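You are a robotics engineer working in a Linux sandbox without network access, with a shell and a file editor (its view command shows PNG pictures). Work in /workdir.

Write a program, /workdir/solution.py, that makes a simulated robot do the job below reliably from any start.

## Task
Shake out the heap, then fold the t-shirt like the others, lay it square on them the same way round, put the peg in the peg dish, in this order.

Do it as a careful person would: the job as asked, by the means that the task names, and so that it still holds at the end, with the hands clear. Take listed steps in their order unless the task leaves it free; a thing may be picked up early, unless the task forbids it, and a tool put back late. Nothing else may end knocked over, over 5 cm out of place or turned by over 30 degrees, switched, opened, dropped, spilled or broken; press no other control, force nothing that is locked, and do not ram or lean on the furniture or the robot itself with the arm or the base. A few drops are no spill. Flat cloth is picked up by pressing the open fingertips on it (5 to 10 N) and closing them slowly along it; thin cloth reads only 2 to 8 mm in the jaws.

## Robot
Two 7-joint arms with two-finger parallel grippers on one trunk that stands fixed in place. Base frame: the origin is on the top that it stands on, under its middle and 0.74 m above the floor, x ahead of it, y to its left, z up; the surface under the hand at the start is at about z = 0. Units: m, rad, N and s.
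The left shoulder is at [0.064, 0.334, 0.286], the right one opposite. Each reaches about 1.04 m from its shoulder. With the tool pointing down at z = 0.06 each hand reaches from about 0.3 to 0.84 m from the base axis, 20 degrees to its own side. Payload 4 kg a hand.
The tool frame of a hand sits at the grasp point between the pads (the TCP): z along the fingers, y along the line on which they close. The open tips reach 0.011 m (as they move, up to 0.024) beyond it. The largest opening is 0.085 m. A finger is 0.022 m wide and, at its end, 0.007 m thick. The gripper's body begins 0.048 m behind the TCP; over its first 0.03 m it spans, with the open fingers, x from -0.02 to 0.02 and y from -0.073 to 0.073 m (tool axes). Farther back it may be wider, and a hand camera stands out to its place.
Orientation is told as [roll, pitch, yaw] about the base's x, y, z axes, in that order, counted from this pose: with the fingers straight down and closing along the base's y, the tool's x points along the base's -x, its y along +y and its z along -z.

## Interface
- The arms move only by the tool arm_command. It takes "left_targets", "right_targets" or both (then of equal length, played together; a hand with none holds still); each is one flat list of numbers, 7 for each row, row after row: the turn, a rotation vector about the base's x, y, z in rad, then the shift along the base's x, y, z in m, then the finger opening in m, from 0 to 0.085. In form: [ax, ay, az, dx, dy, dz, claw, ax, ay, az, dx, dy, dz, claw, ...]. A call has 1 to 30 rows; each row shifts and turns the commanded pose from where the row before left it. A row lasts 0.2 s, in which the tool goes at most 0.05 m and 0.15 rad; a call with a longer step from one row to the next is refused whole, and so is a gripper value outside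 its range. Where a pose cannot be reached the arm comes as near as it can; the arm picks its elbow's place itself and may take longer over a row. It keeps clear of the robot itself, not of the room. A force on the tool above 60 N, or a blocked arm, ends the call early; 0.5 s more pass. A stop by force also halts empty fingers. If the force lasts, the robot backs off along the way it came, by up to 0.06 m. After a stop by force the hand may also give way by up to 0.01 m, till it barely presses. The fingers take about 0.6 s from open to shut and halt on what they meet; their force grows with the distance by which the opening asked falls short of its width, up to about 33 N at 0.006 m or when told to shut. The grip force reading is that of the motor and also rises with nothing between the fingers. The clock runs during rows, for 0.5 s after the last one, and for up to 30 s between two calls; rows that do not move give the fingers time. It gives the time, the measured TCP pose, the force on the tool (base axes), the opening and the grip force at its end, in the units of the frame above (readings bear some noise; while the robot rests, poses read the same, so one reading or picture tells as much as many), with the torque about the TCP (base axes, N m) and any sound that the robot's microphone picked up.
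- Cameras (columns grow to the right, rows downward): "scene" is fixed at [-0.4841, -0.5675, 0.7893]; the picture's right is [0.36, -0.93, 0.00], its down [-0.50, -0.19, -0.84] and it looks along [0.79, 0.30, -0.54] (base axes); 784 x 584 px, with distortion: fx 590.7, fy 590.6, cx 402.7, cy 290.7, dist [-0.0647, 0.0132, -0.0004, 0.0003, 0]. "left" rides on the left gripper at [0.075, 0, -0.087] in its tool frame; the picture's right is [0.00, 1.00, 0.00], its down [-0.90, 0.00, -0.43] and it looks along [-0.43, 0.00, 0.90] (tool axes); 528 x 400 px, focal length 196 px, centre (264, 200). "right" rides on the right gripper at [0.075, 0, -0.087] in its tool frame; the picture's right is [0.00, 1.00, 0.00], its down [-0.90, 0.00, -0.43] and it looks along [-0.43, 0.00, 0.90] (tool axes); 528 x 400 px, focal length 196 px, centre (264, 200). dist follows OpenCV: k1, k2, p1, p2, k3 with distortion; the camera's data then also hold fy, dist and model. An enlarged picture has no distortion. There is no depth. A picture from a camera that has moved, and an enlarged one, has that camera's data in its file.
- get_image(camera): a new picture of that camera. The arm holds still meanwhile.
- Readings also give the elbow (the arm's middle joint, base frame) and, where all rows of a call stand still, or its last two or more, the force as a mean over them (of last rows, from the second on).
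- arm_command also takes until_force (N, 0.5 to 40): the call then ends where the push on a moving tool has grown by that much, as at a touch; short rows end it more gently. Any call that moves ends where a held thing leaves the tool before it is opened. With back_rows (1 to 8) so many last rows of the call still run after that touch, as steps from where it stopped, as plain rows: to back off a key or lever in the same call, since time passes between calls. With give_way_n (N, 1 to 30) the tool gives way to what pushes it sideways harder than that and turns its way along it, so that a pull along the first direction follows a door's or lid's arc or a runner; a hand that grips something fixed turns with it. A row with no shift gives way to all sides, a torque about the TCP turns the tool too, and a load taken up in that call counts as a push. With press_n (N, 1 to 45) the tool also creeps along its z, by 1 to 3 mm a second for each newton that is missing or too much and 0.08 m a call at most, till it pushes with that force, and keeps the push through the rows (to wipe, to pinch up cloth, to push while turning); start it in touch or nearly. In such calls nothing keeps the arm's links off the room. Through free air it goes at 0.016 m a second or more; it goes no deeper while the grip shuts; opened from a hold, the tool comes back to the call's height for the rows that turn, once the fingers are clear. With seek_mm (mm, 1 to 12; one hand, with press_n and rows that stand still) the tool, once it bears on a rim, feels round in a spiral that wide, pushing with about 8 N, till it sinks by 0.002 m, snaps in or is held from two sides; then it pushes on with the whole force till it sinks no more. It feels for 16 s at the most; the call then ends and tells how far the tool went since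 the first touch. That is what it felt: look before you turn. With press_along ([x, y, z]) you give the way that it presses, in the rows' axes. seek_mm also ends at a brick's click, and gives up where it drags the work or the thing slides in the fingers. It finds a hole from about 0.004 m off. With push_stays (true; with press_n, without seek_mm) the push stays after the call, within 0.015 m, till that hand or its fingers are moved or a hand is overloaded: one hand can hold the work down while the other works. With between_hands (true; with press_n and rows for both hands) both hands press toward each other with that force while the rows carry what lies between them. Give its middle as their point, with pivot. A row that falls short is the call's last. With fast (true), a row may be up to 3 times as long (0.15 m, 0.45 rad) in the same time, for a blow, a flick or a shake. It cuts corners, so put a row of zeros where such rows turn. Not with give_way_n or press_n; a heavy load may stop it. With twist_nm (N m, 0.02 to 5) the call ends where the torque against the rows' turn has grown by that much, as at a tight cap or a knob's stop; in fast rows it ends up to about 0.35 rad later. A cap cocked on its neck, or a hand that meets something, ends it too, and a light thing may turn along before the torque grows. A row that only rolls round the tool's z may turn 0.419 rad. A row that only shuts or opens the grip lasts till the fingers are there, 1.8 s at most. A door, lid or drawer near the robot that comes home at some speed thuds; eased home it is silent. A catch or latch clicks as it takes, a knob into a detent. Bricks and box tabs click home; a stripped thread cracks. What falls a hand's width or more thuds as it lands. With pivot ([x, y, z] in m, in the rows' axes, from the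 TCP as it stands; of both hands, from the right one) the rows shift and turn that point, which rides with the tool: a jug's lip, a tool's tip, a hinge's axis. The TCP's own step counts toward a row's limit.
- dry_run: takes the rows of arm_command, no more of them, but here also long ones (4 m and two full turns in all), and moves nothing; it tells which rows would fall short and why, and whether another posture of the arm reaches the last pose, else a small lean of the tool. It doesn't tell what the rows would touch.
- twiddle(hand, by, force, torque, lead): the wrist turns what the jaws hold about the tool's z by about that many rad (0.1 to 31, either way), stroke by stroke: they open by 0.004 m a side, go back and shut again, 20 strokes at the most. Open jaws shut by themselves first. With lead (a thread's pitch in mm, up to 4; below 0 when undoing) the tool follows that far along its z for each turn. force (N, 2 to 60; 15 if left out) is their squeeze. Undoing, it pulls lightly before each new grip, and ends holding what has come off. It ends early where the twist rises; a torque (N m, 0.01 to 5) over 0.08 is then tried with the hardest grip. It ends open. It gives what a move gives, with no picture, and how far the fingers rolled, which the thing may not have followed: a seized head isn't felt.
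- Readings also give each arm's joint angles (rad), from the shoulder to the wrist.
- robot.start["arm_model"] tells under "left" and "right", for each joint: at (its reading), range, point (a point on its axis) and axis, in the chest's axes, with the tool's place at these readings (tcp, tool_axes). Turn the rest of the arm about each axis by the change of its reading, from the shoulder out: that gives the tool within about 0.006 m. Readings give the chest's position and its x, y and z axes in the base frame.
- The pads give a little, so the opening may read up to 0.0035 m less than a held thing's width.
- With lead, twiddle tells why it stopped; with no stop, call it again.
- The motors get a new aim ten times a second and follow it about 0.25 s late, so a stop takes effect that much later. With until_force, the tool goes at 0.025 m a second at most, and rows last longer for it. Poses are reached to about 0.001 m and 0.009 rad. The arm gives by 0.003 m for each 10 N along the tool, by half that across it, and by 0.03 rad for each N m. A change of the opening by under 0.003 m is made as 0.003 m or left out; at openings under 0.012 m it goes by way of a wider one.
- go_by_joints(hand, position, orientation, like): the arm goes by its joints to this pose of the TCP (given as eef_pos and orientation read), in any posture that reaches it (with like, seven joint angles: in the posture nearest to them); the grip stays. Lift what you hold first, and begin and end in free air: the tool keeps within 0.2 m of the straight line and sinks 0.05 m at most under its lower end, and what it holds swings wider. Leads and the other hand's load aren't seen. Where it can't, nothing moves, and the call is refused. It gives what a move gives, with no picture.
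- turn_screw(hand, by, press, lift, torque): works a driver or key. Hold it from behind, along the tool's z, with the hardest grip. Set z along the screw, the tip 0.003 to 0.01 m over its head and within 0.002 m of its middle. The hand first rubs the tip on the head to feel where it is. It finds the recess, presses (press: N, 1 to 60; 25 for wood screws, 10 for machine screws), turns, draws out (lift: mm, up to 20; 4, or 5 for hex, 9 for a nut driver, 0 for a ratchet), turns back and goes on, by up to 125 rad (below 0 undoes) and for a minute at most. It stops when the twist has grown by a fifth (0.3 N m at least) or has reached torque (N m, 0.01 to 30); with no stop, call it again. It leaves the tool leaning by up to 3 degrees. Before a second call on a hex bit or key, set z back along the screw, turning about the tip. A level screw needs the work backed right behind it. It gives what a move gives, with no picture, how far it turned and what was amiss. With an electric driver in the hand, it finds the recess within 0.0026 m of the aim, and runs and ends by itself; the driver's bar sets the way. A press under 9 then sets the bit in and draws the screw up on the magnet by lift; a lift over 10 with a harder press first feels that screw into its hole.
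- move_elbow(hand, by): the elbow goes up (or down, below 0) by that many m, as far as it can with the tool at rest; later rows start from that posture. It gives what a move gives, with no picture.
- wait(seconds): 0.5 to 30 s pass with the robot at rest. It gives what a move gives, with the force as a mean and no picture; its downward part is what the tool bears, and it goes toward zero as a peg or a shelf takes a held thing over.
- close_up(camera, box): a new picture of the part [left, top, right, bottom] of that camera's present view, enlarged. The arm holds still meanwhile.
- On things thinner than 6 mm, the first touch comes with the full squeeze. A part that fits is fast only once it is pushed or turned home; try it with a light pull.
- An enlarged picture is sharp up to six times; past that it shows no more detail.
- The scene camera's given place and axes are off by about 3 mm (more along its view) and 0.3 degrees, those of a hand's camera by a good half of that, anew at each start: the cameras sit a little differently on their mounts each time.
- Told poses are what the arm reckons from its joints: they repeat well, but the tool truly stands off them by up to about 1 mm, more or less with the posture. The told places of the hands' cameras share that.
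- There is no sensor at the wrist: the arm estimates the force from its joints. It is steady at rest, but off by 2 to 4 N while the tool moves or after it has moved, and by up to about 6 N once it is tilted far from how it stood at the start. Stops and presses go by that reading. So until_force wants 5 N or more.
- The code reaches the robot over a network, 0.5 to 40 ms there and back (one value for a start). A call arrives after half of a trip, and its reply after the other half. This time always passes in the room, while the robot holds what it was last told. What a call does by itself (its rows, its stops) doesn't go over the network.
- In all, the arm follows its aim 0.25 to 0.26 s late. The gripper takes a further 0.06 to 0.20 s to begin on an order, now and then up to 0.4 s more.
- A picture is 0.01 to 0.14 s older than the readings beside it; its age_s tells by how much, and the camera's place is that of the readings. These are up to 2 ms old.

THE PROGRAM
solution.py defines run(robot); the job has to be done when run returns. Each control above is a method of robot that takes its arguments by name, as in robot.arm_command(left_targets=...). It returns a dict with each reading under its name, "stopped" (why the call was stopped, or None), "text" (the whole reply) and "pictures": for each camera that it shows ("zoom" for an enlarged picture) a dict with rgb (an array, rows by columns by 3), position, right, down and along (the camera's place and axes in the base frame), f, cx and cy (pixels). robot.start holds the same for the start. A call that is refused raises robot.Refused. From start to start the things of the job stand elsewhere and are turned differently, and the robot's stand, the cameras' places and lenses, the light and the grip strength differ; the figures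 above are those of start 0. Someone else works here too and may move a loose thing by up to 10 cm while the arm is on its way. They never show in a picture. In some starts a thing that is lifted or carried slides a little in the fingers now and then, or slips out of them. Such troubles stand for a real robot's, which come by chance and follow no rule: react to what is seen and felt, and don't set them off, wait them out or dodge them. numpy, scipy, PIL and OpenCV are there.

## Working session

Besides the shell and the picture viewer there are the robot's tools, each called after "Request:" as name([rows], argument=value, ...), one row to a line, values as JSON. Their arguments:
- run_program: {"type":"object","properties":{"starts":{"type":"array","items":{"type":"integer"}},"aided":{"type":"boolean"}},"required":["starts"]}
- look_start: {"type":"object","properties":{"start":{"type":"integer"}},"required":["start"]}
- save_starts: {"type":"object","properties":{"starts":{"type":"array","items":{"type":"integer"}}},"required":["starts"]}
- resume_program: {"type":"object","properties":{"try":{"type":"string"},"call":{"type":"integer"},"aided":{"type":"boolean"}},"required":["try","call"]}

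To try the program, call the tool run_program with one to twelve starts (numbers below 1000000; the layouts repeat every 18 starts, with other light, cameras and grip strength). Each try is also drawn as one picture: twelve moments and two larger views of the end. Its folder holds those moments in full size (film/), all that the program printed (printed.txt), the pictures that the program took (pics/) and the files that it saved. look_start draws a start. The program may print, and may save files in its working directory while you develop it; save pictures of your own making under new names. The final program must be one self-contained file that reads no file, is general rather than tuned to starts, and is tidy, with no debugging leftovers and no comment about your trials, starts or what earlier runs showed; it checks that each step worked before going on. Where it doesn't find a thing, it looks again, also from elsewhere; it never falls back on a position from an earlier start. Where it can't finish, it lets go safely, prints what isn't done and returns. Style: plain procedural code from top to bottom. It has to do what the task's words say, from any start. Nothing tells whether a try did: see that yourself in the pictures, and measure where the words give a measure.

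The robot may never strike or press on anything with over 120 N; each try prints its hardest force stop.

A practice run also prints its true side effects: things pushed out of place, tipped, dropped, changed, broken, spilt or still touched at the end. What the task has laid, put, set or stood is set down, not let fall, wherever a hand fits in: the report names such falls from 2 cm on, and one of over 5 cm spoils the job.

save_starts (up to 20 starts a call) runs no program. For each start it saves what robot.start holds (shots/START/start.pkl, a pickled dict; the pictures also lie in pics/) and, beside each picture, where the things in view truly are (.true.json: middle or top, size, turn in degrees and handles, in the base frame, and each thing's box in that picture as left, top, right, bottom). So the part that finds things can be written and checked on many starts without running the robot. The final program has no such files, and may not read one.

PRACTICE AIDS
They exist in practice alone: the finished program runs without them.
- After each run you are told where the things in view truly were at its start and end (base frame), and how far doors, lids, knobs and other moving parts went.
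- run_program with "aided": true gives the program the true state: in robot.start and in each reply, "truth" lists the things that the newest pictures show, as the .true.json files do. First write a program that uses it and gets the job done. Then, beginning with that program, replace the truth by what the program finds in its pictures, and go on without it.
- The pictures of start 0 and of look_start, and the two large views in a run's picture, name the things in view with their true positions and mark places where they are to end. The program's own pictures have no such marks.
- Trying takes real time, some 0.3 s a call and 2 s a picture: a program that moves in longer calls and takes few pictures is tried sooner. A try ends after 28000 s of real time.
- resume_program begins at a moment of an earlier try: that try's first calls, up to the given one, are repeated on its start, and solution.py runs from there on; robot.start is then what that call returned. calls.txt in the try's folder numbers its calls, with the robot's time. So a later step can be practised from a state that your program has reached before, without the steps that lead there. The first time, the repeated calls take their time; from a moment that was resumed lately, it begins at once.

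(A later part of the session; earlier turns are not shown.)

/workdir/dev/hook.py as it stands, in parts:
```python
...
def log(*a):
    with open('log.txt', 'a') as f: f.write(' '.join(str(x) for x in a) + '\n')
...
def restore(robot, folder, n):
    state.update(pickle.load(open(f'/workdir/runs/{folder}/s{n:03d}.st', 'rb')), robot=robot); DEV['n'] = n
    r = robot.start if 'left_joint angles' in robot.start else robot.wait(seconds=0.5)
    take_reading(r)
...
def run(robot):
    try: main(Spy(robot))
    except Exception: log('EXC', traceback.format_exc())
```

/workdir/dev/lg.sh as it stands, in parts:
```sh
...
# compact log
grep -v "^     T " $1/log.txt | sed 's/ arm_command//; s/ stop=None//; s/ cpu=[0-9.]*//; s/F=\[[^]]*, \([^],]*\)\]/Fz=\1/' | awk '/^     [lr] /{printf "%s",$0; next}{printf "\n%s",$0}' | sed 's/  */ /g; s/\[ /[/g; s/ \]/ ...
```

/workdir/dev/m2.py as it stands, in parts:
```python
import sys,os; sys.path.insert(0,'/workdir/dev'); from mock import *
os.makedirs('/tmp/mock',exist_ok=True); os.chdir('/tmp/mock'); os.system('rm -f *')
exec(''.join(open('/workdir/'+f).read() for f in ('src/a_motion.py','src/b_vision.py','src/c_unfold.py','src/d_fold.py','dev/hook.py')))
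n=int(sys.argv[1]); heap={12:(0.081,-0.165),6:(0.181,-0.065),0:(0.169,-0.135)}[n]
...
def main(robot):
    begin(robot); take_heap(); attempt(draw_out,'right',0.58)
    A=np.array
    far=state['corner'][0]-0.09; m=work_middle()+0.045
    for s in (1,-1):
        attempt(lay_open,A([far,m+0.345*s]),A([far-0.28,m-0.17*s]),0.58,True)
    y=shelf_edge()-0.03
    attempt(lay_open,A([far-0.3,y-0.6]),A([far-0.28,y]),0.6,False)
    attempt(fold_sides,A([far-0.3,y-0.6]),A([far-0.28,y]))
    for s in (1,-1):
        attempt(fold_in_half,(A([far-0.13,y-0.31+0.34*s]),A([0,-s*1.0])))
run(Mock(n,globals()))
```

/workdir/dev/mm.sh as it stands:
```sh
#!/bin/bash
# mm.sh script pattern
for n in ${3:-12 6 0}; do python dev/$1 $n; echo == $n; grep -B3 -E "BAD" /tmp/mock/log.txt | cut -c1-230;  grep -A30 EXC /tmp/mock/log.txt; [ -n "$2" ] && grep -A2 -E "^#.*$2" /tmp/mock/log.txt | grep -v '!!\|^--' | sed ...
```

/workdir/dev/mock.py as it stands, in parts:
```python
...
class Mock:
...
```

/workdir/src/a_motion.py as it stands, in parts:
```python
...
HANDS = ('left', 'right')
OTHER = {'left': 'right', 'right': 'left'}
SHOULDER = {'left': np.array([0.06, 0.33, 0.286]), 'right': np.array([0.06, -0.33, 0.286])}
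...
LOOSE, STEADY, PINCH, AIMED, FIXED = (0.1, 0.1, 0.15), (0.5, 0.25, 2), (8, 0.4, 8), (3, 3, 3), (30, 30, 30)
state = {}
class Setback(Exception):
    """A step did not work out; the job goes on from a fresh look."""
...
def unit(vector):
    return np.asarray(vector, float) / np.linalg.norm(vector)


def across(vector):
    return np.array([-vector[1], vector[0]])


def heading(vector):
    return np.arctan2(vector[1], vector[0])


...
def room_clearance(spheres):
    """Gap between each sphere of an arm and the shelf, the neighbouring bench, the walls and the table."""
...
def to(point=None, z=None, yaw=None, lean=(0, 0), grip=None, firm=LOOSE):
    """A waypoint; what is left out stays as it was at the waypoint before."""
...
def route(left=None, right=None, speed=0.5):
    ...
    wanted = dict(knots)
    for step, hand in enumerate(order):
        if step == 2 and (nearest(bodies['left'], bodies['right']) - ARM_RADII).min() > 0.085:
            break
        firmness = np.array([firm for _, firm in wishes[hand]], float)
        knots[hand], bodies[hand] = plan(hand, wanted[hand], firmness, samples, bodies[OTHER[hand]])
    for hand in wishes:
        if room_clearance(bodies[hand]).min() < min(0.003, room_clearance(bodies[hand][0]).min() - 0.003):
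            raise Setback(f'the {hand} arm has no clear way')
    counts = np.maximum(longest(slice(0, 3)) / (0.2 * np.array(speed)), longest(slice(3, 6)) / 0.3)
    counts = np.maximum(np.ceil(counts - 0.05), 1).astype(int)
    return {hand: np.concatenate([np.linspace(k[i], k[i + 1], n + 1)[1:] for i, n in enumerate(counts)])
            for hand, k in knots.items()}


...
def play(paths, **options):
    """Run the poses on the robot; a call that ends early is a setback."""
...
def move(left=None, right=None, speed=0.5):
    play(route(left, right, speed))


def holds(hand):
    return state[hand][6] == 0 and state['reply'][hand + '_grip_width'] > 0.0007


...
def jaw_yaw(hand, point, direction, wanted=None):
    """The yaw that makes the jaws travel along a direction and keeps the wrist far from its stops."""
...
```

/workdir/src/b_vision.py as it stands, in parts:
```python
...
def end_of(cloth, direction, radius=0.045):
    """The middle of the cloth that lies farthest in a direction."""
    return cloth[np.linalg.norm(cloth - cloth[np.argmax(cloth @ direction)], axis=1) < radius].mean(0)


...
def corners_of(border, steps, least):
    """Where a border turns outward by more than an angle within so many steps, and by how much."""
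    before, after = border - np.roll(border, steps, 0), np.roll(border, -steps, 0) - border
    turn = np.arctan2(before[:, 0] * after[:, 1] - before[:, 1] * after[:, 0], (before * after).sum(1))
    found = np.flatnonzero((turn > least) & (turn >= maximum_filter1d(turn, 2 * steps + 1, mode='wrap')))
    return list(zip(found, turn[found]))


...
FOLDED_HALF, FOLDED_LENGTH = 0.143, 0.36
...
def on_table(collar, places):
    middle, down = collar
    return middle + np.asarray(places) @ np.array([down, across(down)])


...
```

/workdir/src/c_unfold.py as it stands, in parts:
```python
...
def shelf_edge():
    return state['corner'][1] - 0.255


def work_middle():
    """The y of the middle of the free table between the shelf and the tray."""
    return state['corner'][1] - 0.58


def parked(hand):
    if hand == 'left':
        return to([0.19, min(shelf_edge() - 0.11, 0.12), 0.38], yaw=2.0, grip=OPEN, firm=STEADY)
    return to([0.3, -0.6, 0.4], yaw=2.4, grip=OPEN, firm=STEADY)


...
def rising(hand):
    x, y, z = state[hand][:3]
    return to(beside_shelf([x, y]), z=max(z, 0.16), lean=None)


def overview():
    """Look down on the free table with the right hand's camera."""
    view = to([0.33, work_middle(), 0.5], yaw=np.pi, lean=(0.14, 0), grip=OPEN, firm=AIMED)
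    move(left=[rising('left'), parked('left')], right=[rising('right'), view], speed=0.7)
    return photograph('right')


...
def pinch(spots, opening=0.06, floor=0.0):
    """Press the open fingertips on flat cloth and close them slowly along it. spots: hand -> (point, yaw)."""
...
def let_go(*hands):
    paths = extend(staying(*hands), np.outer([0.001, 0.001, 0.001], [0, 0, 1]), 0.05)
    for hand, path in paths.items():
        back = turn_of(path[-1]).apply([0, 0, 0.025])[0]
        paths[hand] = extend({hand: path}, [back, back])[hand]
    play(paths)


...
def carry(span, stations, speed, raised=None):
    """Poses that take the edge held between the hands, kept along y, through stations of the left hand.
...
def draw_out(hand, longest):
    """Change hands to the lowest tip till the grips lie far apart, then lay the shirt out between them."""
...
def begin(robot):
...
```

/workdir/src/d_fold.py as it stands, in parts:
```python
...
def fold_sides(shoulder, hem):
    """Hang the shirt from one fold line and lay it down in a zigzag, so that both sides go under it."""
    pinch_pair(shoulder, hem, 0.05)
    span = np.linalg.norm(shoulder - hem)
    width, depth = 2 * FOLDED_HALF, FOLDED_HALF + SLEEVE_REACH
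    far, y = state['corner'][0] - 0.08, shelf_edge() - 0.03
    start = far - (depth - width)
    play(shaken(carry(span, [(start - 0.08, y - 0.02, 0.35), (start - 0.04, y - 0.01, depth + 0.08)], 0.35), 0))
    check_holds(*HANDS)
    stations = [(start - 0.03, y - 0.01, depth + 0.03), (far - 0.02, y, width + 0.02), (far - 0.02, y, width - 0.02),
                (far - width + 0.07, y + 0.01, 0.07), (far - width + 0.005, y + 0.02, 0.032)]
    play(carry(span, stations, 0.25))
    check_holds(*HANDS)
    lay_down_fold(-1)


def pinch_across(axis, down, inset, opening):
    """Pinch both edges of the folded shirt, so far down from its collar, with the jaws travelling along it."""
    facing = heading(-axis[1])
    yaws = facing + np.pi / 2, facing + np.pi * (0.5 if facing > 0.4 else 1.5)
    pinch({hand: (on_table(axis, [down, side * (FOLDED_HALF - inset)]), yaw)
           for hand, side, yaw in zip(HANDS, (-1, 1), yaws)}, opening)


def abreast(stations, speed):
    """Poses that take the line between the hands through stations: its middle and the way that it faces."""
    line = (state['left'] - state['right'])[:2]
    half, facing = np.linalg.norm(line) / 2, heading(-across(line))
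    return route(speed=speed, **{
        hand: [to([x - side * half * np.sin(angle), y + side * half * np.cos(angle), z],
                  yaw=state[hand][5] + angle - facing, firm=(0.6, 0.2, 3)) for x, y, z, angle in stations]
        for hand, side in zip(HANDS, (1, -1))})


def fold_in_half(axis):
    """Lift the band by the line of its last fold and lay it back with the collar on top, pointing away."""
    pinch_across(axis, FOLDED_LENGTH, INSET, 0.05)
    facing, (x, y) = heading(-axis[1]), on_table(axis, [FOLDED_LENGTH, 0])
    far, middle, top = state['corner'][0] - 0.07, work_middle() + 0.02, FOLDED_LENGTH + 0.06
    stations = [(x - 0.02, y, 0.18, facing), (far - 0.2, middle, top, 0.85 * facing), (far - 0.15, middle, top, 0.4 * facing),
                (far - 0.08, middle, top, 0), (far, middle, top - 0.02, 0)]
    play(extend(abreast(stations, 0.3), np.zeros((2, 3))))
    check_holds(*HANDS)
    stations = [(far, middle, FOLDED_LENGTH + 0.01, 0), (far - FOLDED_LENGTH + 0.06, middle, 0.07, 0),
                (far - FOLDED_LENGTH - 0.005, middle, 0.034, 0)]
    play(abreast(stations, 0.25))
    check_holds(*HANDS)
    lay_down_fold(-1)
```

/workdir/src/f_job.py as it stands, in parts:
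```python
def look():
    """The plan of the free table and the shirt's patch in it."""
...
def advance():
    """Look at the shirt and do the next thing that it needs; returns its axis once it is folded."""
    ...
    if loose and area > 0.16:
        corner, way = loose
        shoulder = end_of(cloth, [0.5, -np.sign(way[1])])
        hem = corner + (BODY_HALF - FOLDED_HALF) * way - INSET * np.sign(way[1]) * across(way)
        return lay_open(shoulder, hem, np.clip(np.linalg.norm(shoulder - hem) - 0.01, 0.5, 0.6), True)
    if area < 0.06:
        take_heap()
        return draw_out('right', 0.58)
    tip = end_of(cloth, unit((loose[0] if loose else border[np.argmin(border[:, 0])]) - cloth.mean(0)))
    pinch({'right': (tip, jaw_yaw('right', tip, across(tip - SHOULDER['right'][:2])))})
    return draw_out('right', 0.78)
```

```bash
cd /workdir; python - <<'EOF'
s=open('src/d_fold.py').read()
old=s[s.index("    facing = heading(-axis[1])\n    yaws"):s.index("def abreast")]
new='''    spots = {hand: on_table(axis, [down, side * (FOLDED_HALF - inset)]) for hand, side in zip(HANDS, (-1, 1))}
    pinch({hand: (spot, jaw_yaw(hand, spot, axis[1], 2.4)) for hand, spot in spots.items()}, opening)


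'''
s=s.replace(old,new)
s=s.replace("far, y = state['corner'][0] - 0.08, shelf_edge() - 0.03","far, y = min(state['corner'][0] - 0.085, 0.6), shelf_edge() - 0.03")
s=s.replace("far, middle, top = state['corner'][0] - 0.07, work","far, middle, top = min(state['corner'][0] - 0.07, 0.63), work")
open('src/d_fold.py','w').write(s)
s=open('dev/m2.py').read()
s=s.replace("A([far-0.13,y-0.31+0.34*s])","A([min(far+0.005,0.6)-0.143,y-0.31+0.34*s])")
open('dev/m2.py','w').write(s)
EOF
dev/mm.sh m2.py "fold_in_half" | cut -c1-330 | sed 's/attempt>//; s/\[[0-9]*s t=/[t=/; s/cpu=[0-9.]*//'
```

```text
== 12
     r [ 0.33  -0.149  0.5  ] o=[0.16 0.   3.13] F=[0, 0, 0] w=0.085 f=0 q=[ 0.3  -0.02 -0.35  1.27  0.09  1.76 -0.65]
     !! ok dt=2.1 arm=0.131 {'left': {'err': 0.0, 'room': 0.08, 'j6': 0.934, 'lim': 0.584}, 'right': {'err': 0.0, 'room': 0.144, 'j6': 0.763, 'lim': 0.105}}
#55 [t=128.0 ] get_image overview>photograph
BAD setback the left arm has no clear way

#49 [t=114.2 ] fold_in_half>pinch_across>pinch rows=10 l [ 0.287 -0.184 0.023] o=[0.35 0. 3.14] q=[ 1.47 0.89 0.22 1.56 0.28 0.64 -1.55] r [ 0.545 -0.184 0.023] o=[ 0.39 -0.01 3.14] q=[ 0.35 0.73 -0.04 2.03 1.43 0.18 -1.77] 
#50 [t=116.3 ] fold_in_half>pinch_across>pinch rows=8 l [ 0.287 -0.184 0.028] o=[0.35 0. 3.14] q=[ 1.47 0.88 0.22 1.56 0.28 0.65 -1.54] r [ 0.545 -0.184 0.028] o=[ 0.39 -0.01 3.14] q=[ 0.33 0.72 -0.07 2.03 1.38 0.2 -1.72] 
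#51 [t=121.1 ] fold_in_half rows=18 l [0.574 0. 0.4 ] o=[0.51 0.09 1.57] q=[0.99 0.49 0.4 1.08 0.2 1.26 0.88] r [ 0.574 -0.258 0.4 ] o=[ 0.45 -0.07 1.57] q=[ 0.14 0.19 -0.13 1.45 0.22 1.09 -1.89] 
#52 [t=124.0 ] fold_in_half rows=12 l [0.209 0. 0.034] o=[-0.02 0.27 1.57] q=[ 1.35 0.73 0.2 1.88 -0.06 0.8 0.43] r [ 0.209 -0.258 0.034] o=[-0.31 -0.26 1.57] q=[ 0.44 0.62 -0.15 2.39 0.27 0.56 -2.41] 
#53 [t=125.9 ] fold_in_half>lay_down_fold rows=7 l [0.169 0. 0.083] o=[-0.02 0.27 1.57] q=[ 1.44 0.61 0.2 1.9 -0.06 0.91 0.35] r [ 0.169 -0.258 0.083] o=[-0.31 -0.27 1.57] q=[ 0.45 0.43 -0.24 2.45 0.17 0.68 -2.41]
== 6
#21 [t=49.5 ] arm_command lay_open>pinch_pair>pinch rows=15 stop=None 
     l [0.652 0.347 0.021] o=[0.29 0.54 4.21] F=[0, 0, 0] w=0.06 f=0 q=[ 0.7   1.08  0.77  1.59 -0.13  0.5  -1.28] 
     r [ 0.372 -0.168  0.02 ] o=[-0.1  -0.18  4.21] F=[0, 0, 0] w=0.06 f=0 q=[ 0.44  0.71 -0.17  1.99  0.35  0.66  0.19]
     !! BAD dt=3.5 arm=0.144 {'left': {'err': 0.0, 'room': 0.008, 'j6': 0.498, 'lim': 0.36}, 'right': {'err': 0.0, 'room': 0.083, 'j6': 0.661, 'lim': 0.258}}
--
#56 [t=133.8 ] arm_command fold_in_half>pinch_across>pinch rows=14 stop=None 
     l [ 0.586 -0.038  0.023] o=[-0.23 -0.06  3.14] F=[0, 0, 0] w=0.05 f=0 q=[ 0.71  1.26  0.63  0.72 -0.74  1.5  -0.27] 
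     r [ 0.328 -0.038  0.021] o=[ 0.   -0.    3.14] F=[0, 0, 0] w=0.05 f=0 q=[ 0.81  0.67 -0.02  2.03  0.03  0.44 -0.85]
     !! BAD dt=3.5 arm=0.117 {'left': {'err': 0.0, 'room': 0.029, 'j6': 1.113, 'lim': 0.526}, 'right': {'err': 0.0, 'room': 0.086, 'j6': 0.117, 'lim': 0.186}}

#49 [t=117.2 ] fold_in_half>pinch_across>pinch rows=10 l [ 0.328 -0.078 0.022] o=[-0.09 0. 3.14] q=[ 0.98 0.82 0.06 1.65 -0.17 0.74 -0.81] r [ 0.586 -0.078 0.021] o=[-0.03 -0. 3.14] q=[ 0.34 0.98 -0.19 1.27 0.19 0.93 -0.57] 
#50 [t=119.3 ] fold_in_half>pinch_across>pinch rows=8 l [ 0.328 -0.078 0.026] o=[-0.09 0. 3.14] q=[ 0.98 0.81 0.06 1.65 -0.17 0.75 -0.81] r [ 0.586 -0.078 0.026] o=[-0.03 -0. 3.14] q=[ 0.34 0.97 -0.2 1.27 0.18 0.94 -0.57] 
#51 [t=123.5 ] fold_in_half rows=18 l [0.63 0.106 0.4 ] o=[0.25 0.02 1.57] q=[0.45 0.6 0.04 0.77 0.1 1.56 1.16] r [ 0.63 -0.152 0.4 ] o=[0.12 0.18 1.57] q=[ 0.25 0.61 0.07 0.73 -0.19 1.65 -1.8 ] 
#52 [t=126.4 ] fold_in_half rows=12 l [0.265 0.106 0.034] o=[-0.11 0.23 1.57] q=[ 0.88 0.65 -0.01 2.09 0.11 0.66 0.59] r [ 0.265 -0.152 0.034] o=[-0.24 -0.2 1.57] q=[ 0.74 0.65 0.04 2.13 -0.05 0.68 -2.23] 
#53 [t=128.3 ] fold_in_half>lay_down_fold rows=7 l [0.225 0.106 0.083] o=[-0.11 0.23 1.57] q=[ 0.95 0.5 -0.03 2.13 0.07 0.77 0.53] r [ 0.225 -0.152 0.083] o=[-0.24 -0.2 1.57] q=[ 0.81 0.48 0.03 2.19 -0.06 0.78 -2.29] 
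#56 [t=133.8 ] fold_in_half>pinch_across>pinch rows=14 l [ 0.586 -0.038 0.023] o=[-0.23 -0.06 3.14] q=[ 0.71 1.26 0.63 0.72 -0.74 1.5 -0.27] r [ 0.328 -0.038 0.021] o=[ 0. -0. 3.14] q=[ 0.81 0.67 -0.02 2.03 0.03 0.44 -0.85] 
#57 [t=135.9 ] fold_in_half>pinch_across>pinch rows=8 l [ 0.586 -0.038 0.028] o=[-0.23 -0.06 3.14] q=[ 0.71 1.25 0.63 0.72 -0.74 1.5 -0.27] r [ 0.328 -0.038 0.026] o=[ 0. -0. 3.14] q=[ 0.81 0.66 -0.02 2.03 0.03 0.45 -0.85] 
#58 [t=140.1 ] fold_in_half rows=18 l [0.63 0.106 0.4 ] o=[ 0.01 -0.62 4.7 ] q=[ 0.39 0.72 0.82 0.83 -1.14 1.82 -1.51] r [ 0.63 -0.152 0.4 ] o=[ 0.23 -0.04 4.71] q=[ 0.33 0.57 -0.09 0.8 0.17 1.57 1.19] 
#59 [t=143.0 ] fold_in_half rows=12 l [0.265 0.107 0.034] o=[-0.28 -0.09 4.7 ] q=[ 1.16 0.76 0.82 2.2 -0.99 0.93 -1.16] r [ 0.265 -0.152 0.034] o=[-0.2 -0.37 4.71] q=[ 0.75 0.71 -0.1 2.04 0.22 0.82 0.54] 
#60 [t=144.9 ] fold_in_half>lay_down_fold rows=7 l [0.225 0.107 0.083] o=[-0.28 -0.09 4.7 ] q=[ 1.32 0.59 0.92 2.27 -0.86 0.95 -1.32] r [ 0.225 -0.153 0.083] o=[-0.2 -0.37 4.71] q=[ 0.8 0.56 -0.15 2.1 0.17 0.91 0.5 ]
== 0
#52 [t=125.5 ] arm_command fold_in_half rows=12 stop=None 
     l [ 0.265 -0.004  0.034] o=[-0.1   0.45  1.57] F=[0, 0, 0] w=0.003 f=0 q=[-1.8  -0.93 -2.66  1.57 -0.22  1.16  0.75] 
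     r [ 0.265 -0.262  0.034] o=[-0.26 -0.05  1.57] F=[0, 0, 0] w=0.003 f=0 q=[ 0.29  0.57  0.01  2.35 -0.05  0.48 -1.8 ]
     !! BAD dt=2.9 arm=0.118 {'left': {'err': 0.0, 'room': 0.046, 'j6': 1.16, 'lim': 0.383}, 'right': {'err': 0.0, 'room': 0.05, 'j6': 0.479, 'lim': 0.177}}
#53 [t=127.4 ] arm_command fold_in_half>lay_down_fold rows=7 stop=None 
     l [ 0.225 -0.004  0.083] o=[-0.1   0.45  1.57] F=[0, 0, 0] w=0.03 f=0 q=[-1.72 -0.81 -2.65  1.61 -0.21  1.23  0.69] 
     r [ 0.225 -0.262  0.083] o=[-0.26 -0.05  1.57] F=[0, 0, 0] w=0.03 f=0 q=[ 0.33  0.37  0.01  2.43 -0.06  0.6  -1.84]
     !! BAD dt=1.9 arm=0.118 {'left': {'err': 0.0, 'room': 0.094, 'j6': 1.156, 'lim': 0.384}, 'right': {'err': 0.0, 'room': 0.089, 'j6': 0.448, 'lim': 0.07}}
--
#56 [t=132.6 ] arm_command fold_in_half>pinch_across>pinch rows=13 stop=None 
     l [ 0.586 -0.148  0.021] o=[-0.01 -0.    3.14] F=[0, 0, 0] w=0.05 f=0 q=[-2.29 -1.35 -2.34  0.47 -0.79  1.46 -0.51] 
     r [ 0.328 -0.148  0.022] o=[-0.08 -0.    3.14] F=[0, 0, 0] w=0.05 f=0 q=[ 0.53  0.62 -0.03  2.2  -0.06  0.39 -0.5 ]
     !! BAD dt=3.3 arm=0.124 {'left': {'err': 0.0, 'room': 0.024, 'j6': 0.952, 'lim': 0.44}, 'right': {'err': 0.0, 'room': 0.086, 'j6': 0.393, 'lim': 0.206}}
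#57 [t=134.7 ] arm_command fold_in_half>pinch_across>pinch rows=8 stop=None 
     l [ 0.586 -0.148  0.026] o=[-0.01 -0.    3.14] F=[0, 0, 0] w=0.003 f=0 q=[-2.3  -1.35 -2.34  0.47 -0.79  1.47 -0.51] 
     r [ 0.328 -0.148  0.026] o=[-0.08 -0.    3.14] F=[0, 0, 0] w=0.003 f=0 q=[ 0.53  0.61 -0.03  2.19 -0.06  0.41 -0.5 ]
     !! BAD dt=2.1 arm=0.124 {'left': {'err': 0.0, 'room': 0.029, 'j6': 1.461, 'lim': 0.571}, 'right': {'err': 0.0, 'room': 0.086, 'j6': 0.393, 'lim': 0.334}}
#58 [t=138.9 ] arm_command fold_in_half rows=18 stop=None 
     l [ 0.63  -0.004  0.4  ] o=[ 0.13 -0.37  4.71] F=[0, 0, 0] w=0.003 f=0 q=[-2.53 -0.78 -2.21  0.61 -1.01  1.74 -1.77] 
     r [ 0.63  -0.262  0.4  ] o=[ 0.21 -0.19  4.71] F=[0, 0, 0] w=0.003 f=0 q=[ 0.23  0.52 -0.03  0.9   0.25  1.56  1.34]
     !! BAD dt=4.2 arm=0.119 {'left': {'err': 0.0, 'room': 0.03, 'j6': 1.478, 'lim': 0.17}, 'right': {'err': 0.0, 'room': 0.052, 'j6': 0.468, 'lim': 0.344}}

#49 [t=116.2 ] fold_in_half>pinch_across>pinch rows=11 l [ 0.328 -0.188 0.022] o=[0.18 0. 3.14] q=[-1.65 -1.01 -2.47 1.41 -0.55 0.83 -0.74] r [ 0.586 -0.188 0.021] o=[-0.01 -0. 3.14] q=[ 0.14 0.9 -0.22 1.47 0.24 0.81 -0.44] 
#50 [t=118.3 ] fold_in_half>pinch_across>pinch rows=8 l [ 0.328 -0.188 0.027] o=[0.18 0. 3.14] q=[-1.65 -1. -2.46 1.4 -0.54 0.84 -0.74] r [ 0.586 -0.188 0.026] o=[-0.01 -0. 3.14] q=[ 0.14 0.89 -0.22 1.47 0.23 0.82 -0.44] 
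#51 [t=122.6 ] fold_in_half rows=18 l [ 0.63 -0.004 0.4 ] o=[ 0.3 -0.11 1.57] q=[-2.47 -0.69 -2.66 0.64 -0.3 1.53 1.19] r [ 0.63 -0.262 0.4 ] o=[0.13 0.1 1.57] q=[ 0.09 0.56 0.05 0.82 -0.12 1.63 -1.63] 
#52 [t=125.5 ] fold_in_half rows=12 l [ 0.265 -0.004 0.034] o=[-0.1 0.45 1.57] q=[-1.8 -0.93 -2.66 1.57 -0.22 1.16 0.75] r [ 0.265 -0.262 0.034] o=[-0.26 -0.05 1.57] q=[ 0.29 0.57 0.01 2.35 -0.05 0.48 -1.8 ] 
#53 [t=127.4 ] fold_in_half>lay_down_fold rows=7 l [ 0.225 -0.004 0.083] o=[-0.1 0.45 1.57] q=[-1.72 -0.81 -2.65 1.61 -0.21 1.23 0.69] r [ 0.225 -0.262 0.083] o=[-0.26 -0.05 1.57] q=[ 0.33 0.37 0.01 2.43 -0.06 0.6 -1.84] 
#56 [t=132.6 ] fold_in_half>pinch_across>pinch rows=13 l [ 0.586 -0.148 0.021] o=[-0.01 -0. 3.14] q=[-2.29 -1.35 -2.34 0.47 -0.79 1.46 -0.51] r [ 0.328 -0.148 0.022] o=[-0.08 -0. 3.14] q=[ 0.53 0.62 -0.03 2.2 -0.06 0.39 -0.5 ] 
#57 [t=134.7 ] fold_in_half>pinch_across>pinch rows=8 l [ 0.586 -0.148 0.026] o=[-0.01 -0. 3.14] q=[-2.3 -1.35 -2.34 0.47 -0.79 1.47 -0.51] r [ 0.328 -0.148 0.026] o=[-0.08 -0. 3.14] q=[ 0.53 0.61 -0.03 2.19 -0.06 0.41 -0.5 ] 
#58 [t=138.9 ] fold_in_half rows=18 l [ 0.63 -0.004 0.4 ] o=[ 0.13 -0.37 4.71] q=[-2.53 -0.78 -2.21 0.61 -1.01 1.74 -1.77] r [ 0.63 -0.262 0.4 ] o=[ 0.21 -0.19 4.71] q=[ 0.23 0.52 -0.03 0.9 0.25 1.56 1.34] 
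#59 [t=141.8 ] fold_in_half rows=12 l [ 0.265 -0.004 0.034] o=[-0.26 0.16 4.71] q=[-1.7 -1. -2.19 1.72 -0.83 1.26 -1.73] r [ 0.265 -0.262 0.034] o=[-0.24 -0.21 4.71] q=[ 0.38 0.6 -0.07 2.31 0.23 0.55 0.91] 
#60 [t=143.7 ] fold_in_half>lay_down_fold rows=7 l [ 0.225 -0.004 0.083] o=[-0.26 0.16 4.71] q=[-1.58 -0.88 -2.13 1.78 -0.77 1.3 -1.81] r [ 0.225 -0.262 0.083] o=[-0.24 -0.21 4.71] q=[ 0.41 0.41 -0.12 2.39 0.17 0.67 0.9 ]
```

```bash
cd /workdir; cat > dev/m3.py <<'EOF'
import sys,os; sys.path.insert(0,'/workdir/dev'); from mock import *
os.makedirs('/tmp/mock',exist_ok=True); os.chdir('/tmp/mock'); os.system('rm -f *')
src=''.join(open('/workdir/'+f).read() for f in ('src/a_motion.py','src/b_vision.py','src/c_unfold.py','src/d_fold.py','dev/hook.py'))
src=src.replace("raise Setback(f'the {hand} arm has no clear way')","c=room_clearance(bodies[hand]); i=np.unravel_index(c.argmin(),c.shape); log('BAD noway',hand,c.min(),i,c.shape,bodies[hand][i],knots[hand])")
exec(src)
n=int(sys.argv[1])
def attempt(f,*a):
    try: f(*a)
    except Setback as e: log('BAD setback',e); let_go(*HANDS)
    overview()
def main(robot):
    begin(robot); overview()
    A=np.array
    far=state['corner'][0]-0.09; y=shelf_edge()-0.03
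    for s in (-1,1):
        attempt(fold_in_half,(A([min(far+0.005,0.6)-0.143,y-0.31+0.34*s]),A([0,-s*1.0])))
run(Mock(n,globals()))
EOF
for n in 12; do python dev/m3.py $n; cat /tmp/mock/log.txt | sed 's/F=.*q=/q=/' | cut -c1-220; done
```

```text
#1 [0s t=2.1 cpu=0.06] arm_command begin rows=8 stop=None 
     l [ 0.36  -0.001  0.36 ] o=[-0.01 -0.    1.56] q=[ 1.12  0.33  0.44  1.31 -0.15  1.54  0.89] 
     r [ 0.359 -0.5    0.36 ] o=[ 0.19 -0.64  2.18] q=[ 0.31 -0.14  0.22  2.03  0.74  1.2  -1.31]
     !! ok dt=2.1 arm=0.323 {'left': {'err': 0.0, 'room': 0.082, 'j6': 1.542, 'lim': 0.354}, 'right': {'err': 0.0, 'room': 0.182, 'j6': 1.197, 'lim': 0.504}}
#2 [0s t=3.6 cpu=0.05] arm_command overview rows=5 stop=None 
     l [0.19  0.066 0.38 ] o=[-0.23  0.1   1.99] q=[ 1.34  0.1   0.43  1.56 -0.17  1.71  0.24] 
     r [ 0.33  -0.149  0.5  ] o=[0.15 0.   3.14] q=[ 0.65 -0.02 -0.03  1.27  0.09  1.77 -0.65]
     !! ok dt=1.5 arm=0.190 {'left': {'err': 0.0, 'room': 0.082, 'j6': 1.515, 'lim': 0.328}, 'right': {'err': 0.0, 'room': 0.191, 'j6': 1.228, 'lim': 0.267}}
#3 [0s t=3.6 cpu=0.00] get_image overview>photograph
#4 [0s t=8.0 cpu=0.12] arm_command attempt>fold_in_half>pinch_across>pinch rows=14 stop=None 
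     l [ 0.545 -0.144  0.022] o=[ 0.09 -0.06  3.14] q=[ 1.04  1.14  0.64  1.02 -0.65  1.05 -0.44] 
     r [ 0.287 -0.144  0.022] o=[-0.12 -0.    3.14] q=[ 0.7   0.61  0.12  2.27 -0.36  0.4  -0.25]
     !! BAD dt=4.4 arm=0.112 {'left': {'err': 0.0, 'room': 0.005, 'j6': 0.374, 'lim': 0.399}, 'right': {'err': 0.0, 'room': 0.087, 'j6': 0.4, 'lim': 0.142}}
#5 [0s t=10.1 cpu=0.00] arm_command attempt>fold_in_half>pinch_across>pinch rows=8 stop=None 
     l [ 0.545 -0.144  0.027] o=[ 0.09 -0.06  3.14] q=[ 1.04  1.13  0.64  1.02 -0.64  1.06 -0.44] 
     r [ 0.287 -0.144  0.027] o=[-0.12 -0.    3.14] q=[ 0.7   0.59  0.13  2.27 -0.36  0.42 -0.26]
     !! BAD dt=2.1 arm=0.116 {'left': {'err': 0.0, 'room': 0.005, 'j6': 1.049, 'lim': 0.983}, 'right': {'err': 0.0, 'room': 0.087, 'j6': 0.4, 'lim': 0.263}}
#6 [1s t=14.2 cpu=0.37] arm_command attempt>fold_in_half rows=18 stop=None 
     l [0.574 0.    0.4  ] o=[ 0.38 -0.59  4.71] q=[ 1.01  0.39  0.94  1.46 -0.94  1.08 -1.43] 
     r [ 0.574 -0.258  0.4  ] o=[0.48 0.82 4.72] q=[ 2.08 -1.25  1.    1.67  0.94  1.15  0.76]
     !! BAD dt=4.2 arm=0.131 {'left': {'err': 0.0, 'room': 0.009, 'j6': 0.553, 'lim': 0.586}, 'right': {'err': 0.0, 'room': 0.033, 'j6': 0.454, 'lim': 0.255}}
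#7 [1s t=17.3 cpu=0.09] arm_command attempt>fold_in_half rows=13 stop=None 
     l [0.209 0.    0.034] o=[-0.17 -0.07  4.7 ] q=[ 1.49  0.72  0.71  2.13 -0.99  0.77 -1.61] 
     r [ 0.209 -0.258  0.034] o=[-0.34 -0.29  4.72] q=[ 2.88 -1.11  1.93  2.38  1.01  1.17 -0.21]
     !! ok dt=3.1 arm=0.199 {'left': {'err': 0.0, 'room': 0.031, 'j6': 0.768, 'lim': 0.395}, 'right': {'err': 0.0, 'room': 0.032, 'j6': 1.167, 'lim': 0.146}}
#8 [1s t=19.2 cpu=0.00] arm_command attempt>fold_in_half>lay_down_fold rows=7 stop=None 
     l [0.169 0.001 0.083] o=[-0.17 -0.07  4.7 ] q=[ 1.67  0.58  0.81  2.17 -0.86  0.81 -1.81] 
     r [ 0.169 -0.258  0.083] o=[-0.34 -0.29  4.72] q=[ 2.87 -0.99  1.77  2.46  0.83  1.16 -0.25]
     !! ok dt=1.9 arm=0.199 {'left': {'err': 0.0, 'room': 0.098, 'j6': 0.748, 'lim': 0.34}, 'right': {'err': 0.0, 'room': 0.071, 'j6': 1.104, 'lim': 0.049}}
#9 [1s t=21.7 cpu=0.06] arm_command attempt>overview rows=10 stop=None 
     l [0.19  0.066 0.38 ] o=[ 0.15 -0.26  2.02] q=[ 1.93 -0.35  0.5   1.9   0.29  1.27 -0.36] 
     r [ 0.33  -0.149  0.5  ] o=[0.2  0.03 3.14] q=[ 1.95 -0.21  0.96  1.35  0.33  1.76 -0.9 ]
     !! ok dt=2.5 arm=0.219 {'left': {'err': 0.0, 'room': 0.067, 'j6': 0.837, 'lim': 0.374}, 'right': {'err': 0.0, 'room': 0.132, 'j6': 1.186, 'lim': 0.099}}
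#10 [1s t=21.7 cpu=0.00] get_image attempt>overview>photograph
#11 [1s t=24.7 cpu=0.08] arm_command attempt>fold_in_half>pinch_across>pinch rows=10 stop=None 
     l [ 0.287 -0.184  0.022] o=[ 0.09 -0.    3.14] q=[ 1.48  0.93  0.51  1.47 -0.45  0.81 -0.86] 
     r [ 0.545 -0.184  0.023] o=[0.37 0.01 3.14] q=[ 0.55  0.73  0.27  2.03 -0.79  0.07  0.4 ]
     !! BAD dt=3.0 arm=0.090 {'left': {'err': 0.0, 'room': 0.081, 'j6': 0.796, 'lim': 0.603}, 'right': {'err': 0.0, 'room': 0.035, 'j6': 0.07, 'lim': 0.39}}
#12 [1s t=26.8 cpu=0.00] arm_command attempt>fold_in_half>pinch_across>pinch rows=8 stop=None 
     l [ 0.287 -0.184  0.026] o=[ 0.09 -0.    3.14] q=[ 1.48  0.93  0.51  1.47 -0.44  0.82 -0.86] 
     r [ 0.545 -0.184  0.028] o=[0.37 0.01 3.14] q=[ 0.57  0.72  0.29  2.03 -0.79  0.09  0.39]
     !! BAD dt=2.1 arm=0.137 {'left': {'err': 0.0, 'room': 0.091, 'j6': 0.813, 'lim': 1.057}, 'right': {'err': 0.0, 'room': 0.035, 'j6': 0.07, 'lim': 0.5}}
#13 [1s t=31.0 cpu=0.25] arm_command attempt>fold_in_half rows=18 stop=None 
     l [0.574 0.    0.4  ] o=[0.43 0.09 1.57] q=[0.96 0.54 0.44 0.96 0.1  1.37 0.96] 
     r [ 0.574 -0.258  0.4  ] o=[0.42 0.11 1.57] q=[ 0.54  0.19  0.55  1.46 -0.22  1.1  -1.52]
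     !! ok dt=4.2 arm=0.133 {'left': {'err': 0.0, 'room': 0.033, 'j6': 0.864, 'lim': 0.332}, 'right': {'err': 0.0, 'room': 0.032, 'j6': 0.136, 'lim': 0.496}}
#14 [2s t=33.9 cpu=0.11] arm_command attempt>fold_in_half rows=12 stop=None 
     l [0.209 0.    0.034] o=[0.29 0.42 1.57] q=[1.68 0.83 0.39 1.83 0.1  0.88 0.14] 
     r [ 0.209 -0.258  0.034] o=[-0.33 -0.28  1.58] q=[ 0.81  0.64  0.33  2.38 -0.2   0.59 -1.87]
     !! ok dt=2.9 arm=0.129 {'left': {'err': 0.0, 'room': 0.034, 'j6': 0.885, 'lim': 0.685}, 'right': {'err': 0.0, 'room': 0.034, 'j6': 0.587, 'lim': 0.153}}
#15 [2s t=35.8 cpu=0.00] arm_command attempt>fold_in_half>lay_down_fold rows=7 stop=None 
     l [0.169 0.    0.083] o=[0.29 0.42 1.57] q=[1.78 0.72 0.39 1.83 0.1  1.02 0.08] 
     r [ 0.169 -0.258  0.083] o=[-0.33 -0.28  1.58] q=[ 0.94  0.45  0.38  2.45 -0.15  0.71 -1.98]
     !! ok dt=1.9 arm=0.170 {'left': {'err': 0.0, 'room': 0.086, 'j6': 0.885, 'lim': 0.689}, 'right': {'err': 0.0, 'room': 0.086, 'j6': 0.562, 'lim': 0.058}}
#16 [2s t=37.7 cpu=0.04] arm_command attempt>overview rows=7 stop=None 
     l [0.19  0.066 0.38 ] o=[0.02 0.01 1.99] q=[ 1.68 -0.07  0.51  1.69  0.05  1.52 -0.02] 
     r [ 0.33  -0.149  0.5  ] o=[0.15 0.   3.13] q=[ 0.91 -0.03  0.22  1.28  0.11  1.77 -0.67]
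     !! ok dt=1.9 arm=0.172 {'left': {'err': 0.0, 'room': 0.086, 'j6': 1.035, 'lim': 0.522}, 'right': {'err': 0.0, 'room': 0.144, 'j6': 0.793, 'lim': 0.114}}
#17 [2s t=37.7 cpu=0.00] get_image attempt>overview>photograph
```

```bash
cd /workdir; python - <<'EOF'
s=open('src/f_job.py').read()
old=s[s.index("    tip = end_of(cloth, unit((loose[0]"):]
new='''    tips = [border[index] for index, _ in corners_of(border, 15, 1.0)] or list(border)
    tip = loose[0] if loose else max(tips, key=lambda point: np.linalg.norm(point - cloth.mean(0)) - point[1] / 4)
    tip = end_of(cloth[np.linalg.norm(cloth - tip, axis=1) < 0.06], unit(tip - cloth.mean(0)))
    hand = 'left' if tip[1] > work_middle() + 0.1 else 'right'
    pinch({hand: (tip, jaw_yaw(hand, tip, across(tip - SHOULDER[hand][:2])))})
    return draw_out(hand, 0.78)


def put_down():
    """Lay whatever the hands still hold on the table and open them."""
    holding = [hand for hand in HANDS if holds(hand) and state[hand][2] > 0.12]
    if len(holding) == 2:
        span = np.linalg.norm(state['left'][:2] - state['right'][:2])
        y = work_middle() + min(span / 2, 0.28)
        play(carry(span, [(0.3, y, 0.45), (0.5, y, 0.05)], 0.35))
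    elif holding:
        hand, free = holding[0], OTHER[holding[0]]
        points = [to([0.33, work_middle()], z=0.55), to([0.48, work_middle()], z=0.07, firm=STEADY)]
        move(**{hand: points, free: [rising(free), parked(free)]})
    let_go(*HANDS)


'''
s=s.replace(old,new); open('src/f_job.py','w').write(s)
EOF
cat > dev/main2.py <<'EOF'
def main(robot):
    begin(robot)
    for step in range(8):
        try:
            axis = advance()
            if axis:
                log('FOLDED', axis)
                break
        except Setback as e:
            log('SETBACK', e)
            put_down()
        if state['reply']['t'] > 165: look(); break
EOF
./mk.sh src/a_motion.py src/b_vision.py src/c_unfold.py src/d_fold.py src/f_job.py dev/hook.py dev/main2.py; python -c "import ast;ast.parse(open('/workdir/solution.py').read())"; python dev/t4.py runs/009_start12/p0{03,21,29}*.pkl
```

```text
runs/009_start12/p003_overview_right.pkl
     SEE area 0.047 collar None
     SEE loose None
  -> take_heap
  -> draw_out right 0.58
runs/009_start12/p021_look_rightz.pkl
     SEE area 0.199 collar (array([ 0.24 , -0.368]), array([0.729, 0.684]))
     SEE logo 456 neck 0.07026386 shape (array([ 0.271, -0.402]), array([0.499, 0.867])) 0.6026621702379681 0.1570612892838987
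     SEE corner (np.int64(405), 1) [0.677 0.23 ] shoulder [ 0.183 -0.225]
     SEE hem None
  -> lay_open [0.563 0.242] [ 0.183 -0.225] 0.5860000000000001 True
runs/009_start12/p029_look_rightz.pkl
     SEE area 0.104 collar (array([ 0.449, -0.155]), array([0.962, 0.271]))
     SEE logo 0 neck 0.06004572 shape (array([ 0.449, -0.155]), array([0.962, 0.271])) 0.1966566148709717 1
     SEE corner None None shoulder None
     SEE loose None
  -> pinch {'right': (array([ 0.565, -0.396]), np.float64(3.0108759081591376))}
  -> draw_out right 0.78
```

Request:
run_program(starts=[20,23,25,27], aided=true)

```text
start 20: the program ran to its end; ended at 186 s after 64 calls; force stops 0; side effects: none; picture: runs/010_start20/film.png
truly, at the start (base frame, m): blue work t-shirt middle [0.169, -0.085, 0.041], its own corners (two of the hem, then the upper outer ends) [[0.074, -0.097, 0.009], [0.177, -0.063, 0.001], [0.082, -0.192, 0.008], [0.095, -0.021, 0.001]], the middle of its top edge [0.275, -0.119, 0.004], 12% lying open; peg middle [0.52, -0.538, 0.009], turned 91.0 degrees; peg dish top [0.479, -0.676, 0.004], turned -89.0 degrees; peg dish middle [0.479, -0.676, 0.015], turned -89.0 degrees; folded work t-shirt middle [0.174, -0.626, 0.033], turned -86.0 degrees; folded work t-shirt middle [0.187, -0.618, 0.013], turned -88.0 degrees; shirt tray middle [0.179, -0.623, 0.013], turned -87.0 degrees; laundry tote middle [0.527, 0.397, 0.423], turned -90.0 degrees
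truly, at the end (base frame, m): blue work t-shirt middle [0.55, 0.012, 0.008], its own corners (two of the hem, then the upper outer ends) [[0.677, -0.403, 0.01], [0.33, -0.155, 0.008], [0.59, 0.316, 0.002], [0.365, -0.043, 0.001]], the middle of its top edge [0.554, 0.269, 0.002], 48% lying open; peg middle [0.52, -0.538, 0.009], turned 91.0 degrees; peg dish top [0.479, -0.676, 0.004], turned -89.0 degrees; laundry tote middle [0.527, 0.397, 0.423], turned -90.0 degrees

start 23: the program ran to its end; ended at 181 s after 72 calls; force stops 0; side effects: none; picture: runs/010_start23/film.png
truly, at the start (base frame, m): blue work t-shirt middle [0.169, -0.085, 0.041], its own corners (two of the hem, then the upper outer ends) [[0.074, -0.097, 0.009], [0.177, -0.063, 0.001], [0.082, -0.192, 0.008], [0.095, -0.021, 0.001]], the middle of its top edge [0.274, -0.119, 0.004], 12% lying open; peg middle [0.449, -0.557, 0.009], turned -61.0 degrees; peg dish top [0.498, -0.689, 0.004], turned -61.0 degrees; peg dish middle [0.498, -0.689, 0.015], turned -61.0 degrees; folded work t-shirt middle [0.175, -0.601, 0.033], turned -86.0 degrees; folded work t-shirt middle [0.188, -0.593, 0.013], turned -88.0 degrees; shirt tray middle [0.18, -0.598, 0.013], turned -87.0 degrees
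truly, at the end (base frame, m): blue work t-shirt middle [0.499, -0.034, 0.005], its own corners (two of the hem, then the upper outer ends) [[0.592, -0.391, 0.008], [0.344, -0.394, 0.002], [0.209, 0.132, 0.001], [0.462, 0.16, 0.009]], the middle of its top edge [0.555, 0.27, 0.004], 73% lying open; peg middle [0.449, -0.557, 0.009], turned -61.0 degrees; peg dish top [0.498, -0.689, 0.004], turned -61.0 degrees; laundry tote middle [0.521, 0.405, 0.423], turned -93.0 degrees

start 25: the program ran to its end; ended at 173 s after 64 calls; force stops 0; side effects: none; picture: runs/010_start25/film.png
truly, at the start (base frame, m): blue work t-shirt middle [0.169, -0.135, 0.041], its own corners (two of the hem, then the upper outer ends) [[0.074, -0.147, 0.009], [0.177, -0.113, 0.001], [0.082, -0.242, 0.008], [0.095, -0.071, 0.001]], the middle of its top edge [0.275, -0.169, 0.004], 12% lying open; peg middle [0.479, -0.596, 0.009], turned 57.0 degrees; peg dish top [0.474, -0.729, 0.004], turned -102.0 degrees; folded work t-shirt middle [0.164, -0.653, 0.033], turned -92.0 degrees; folded work t-shirt middle [0.178, -0.653, 0.013], turned -93.0 degrees; shirt tray middle [0.169, -0.652, 0.013], turned -92.0 degrees; peg dish middle [0.474, -0.729, 0.015], turned -102.0 degrees; laundry tote middle [0.542, 0.352, 0.423], turned -86.0 degrees
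truly, at the end (base frame, m): blue work t-shirt middle [0.442, -0.104, 0.008], its own corners (two of the hem, then the upper outer ends) [[0.373, -0.464, 0.005], [0.531, -0.459, 0.002], [0.433, 0.024, 0.004], [0.502, 0.087, 0.02]], the middle of its top edge [0.419, 0.198, 0.002], 51% lying open; peg middle [0.479, -0.596, 0.009], turned 57.0 degrees; peg dish top [0.474, -0.729, 0.004], turned -102.0 degrees

start 27: the program ran to its end; ended at 173 s after 67 calls; force stops 0; side effects: none; picture: runs/010_start27/film.png
truly, at the start (base frame, m): blue work t-shirt middle [0.081, -0.165, 0.041], its own corners (two of the hem, then the upper outer ends) [[0.176, -0.153, 0.009], [0.073, -0.187, 0.001], [0.168, -0.058, 0.008], [0.156, -0.229, 0.001]], the middle of its top edge [-0.025, -0.131, 0.004], 12% lying open; peg middle [0.39, -0.601, 0.009], turned -71.0 degrees; peg dish top [0.388, -0.71, 0.004], turned -15.0 degrees; folded work t-shirt middle [0.08, -0.652, 0.033], turned -89.0 degrees; folded work t-shirt middle [0.095, -0.649, 0.013], turned -91.0 degrees; shirt tray middle [0.085, -0.65, 0.013], turned -90.0 degrees; peg dish middle [0.388, -0.71, 0.015], turned -15.0 degrees
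truly, at the end (base frame, m): blue work t-shirt middle [0.431, -0.106, 0.037], its own corners (two of the hem, then the upper outer ends) [[0.312, -0.265, 0.011], [0.516, -0.072, 0.001], [0.546, -0.06, 0.025], [0.48, -0.133, 0.042]], the middle of its top edge [0.453, -0.108, 0.04], 16% lying open; peg middle [0.39, -0.601, 0.009], turned -71.0 degrees; peg dish top [0.388, -0.71, 0.004], turned -15.0 degrees; laundry tote middle [0.424, 0.368, 0.423], turned -84.0 degrees
```

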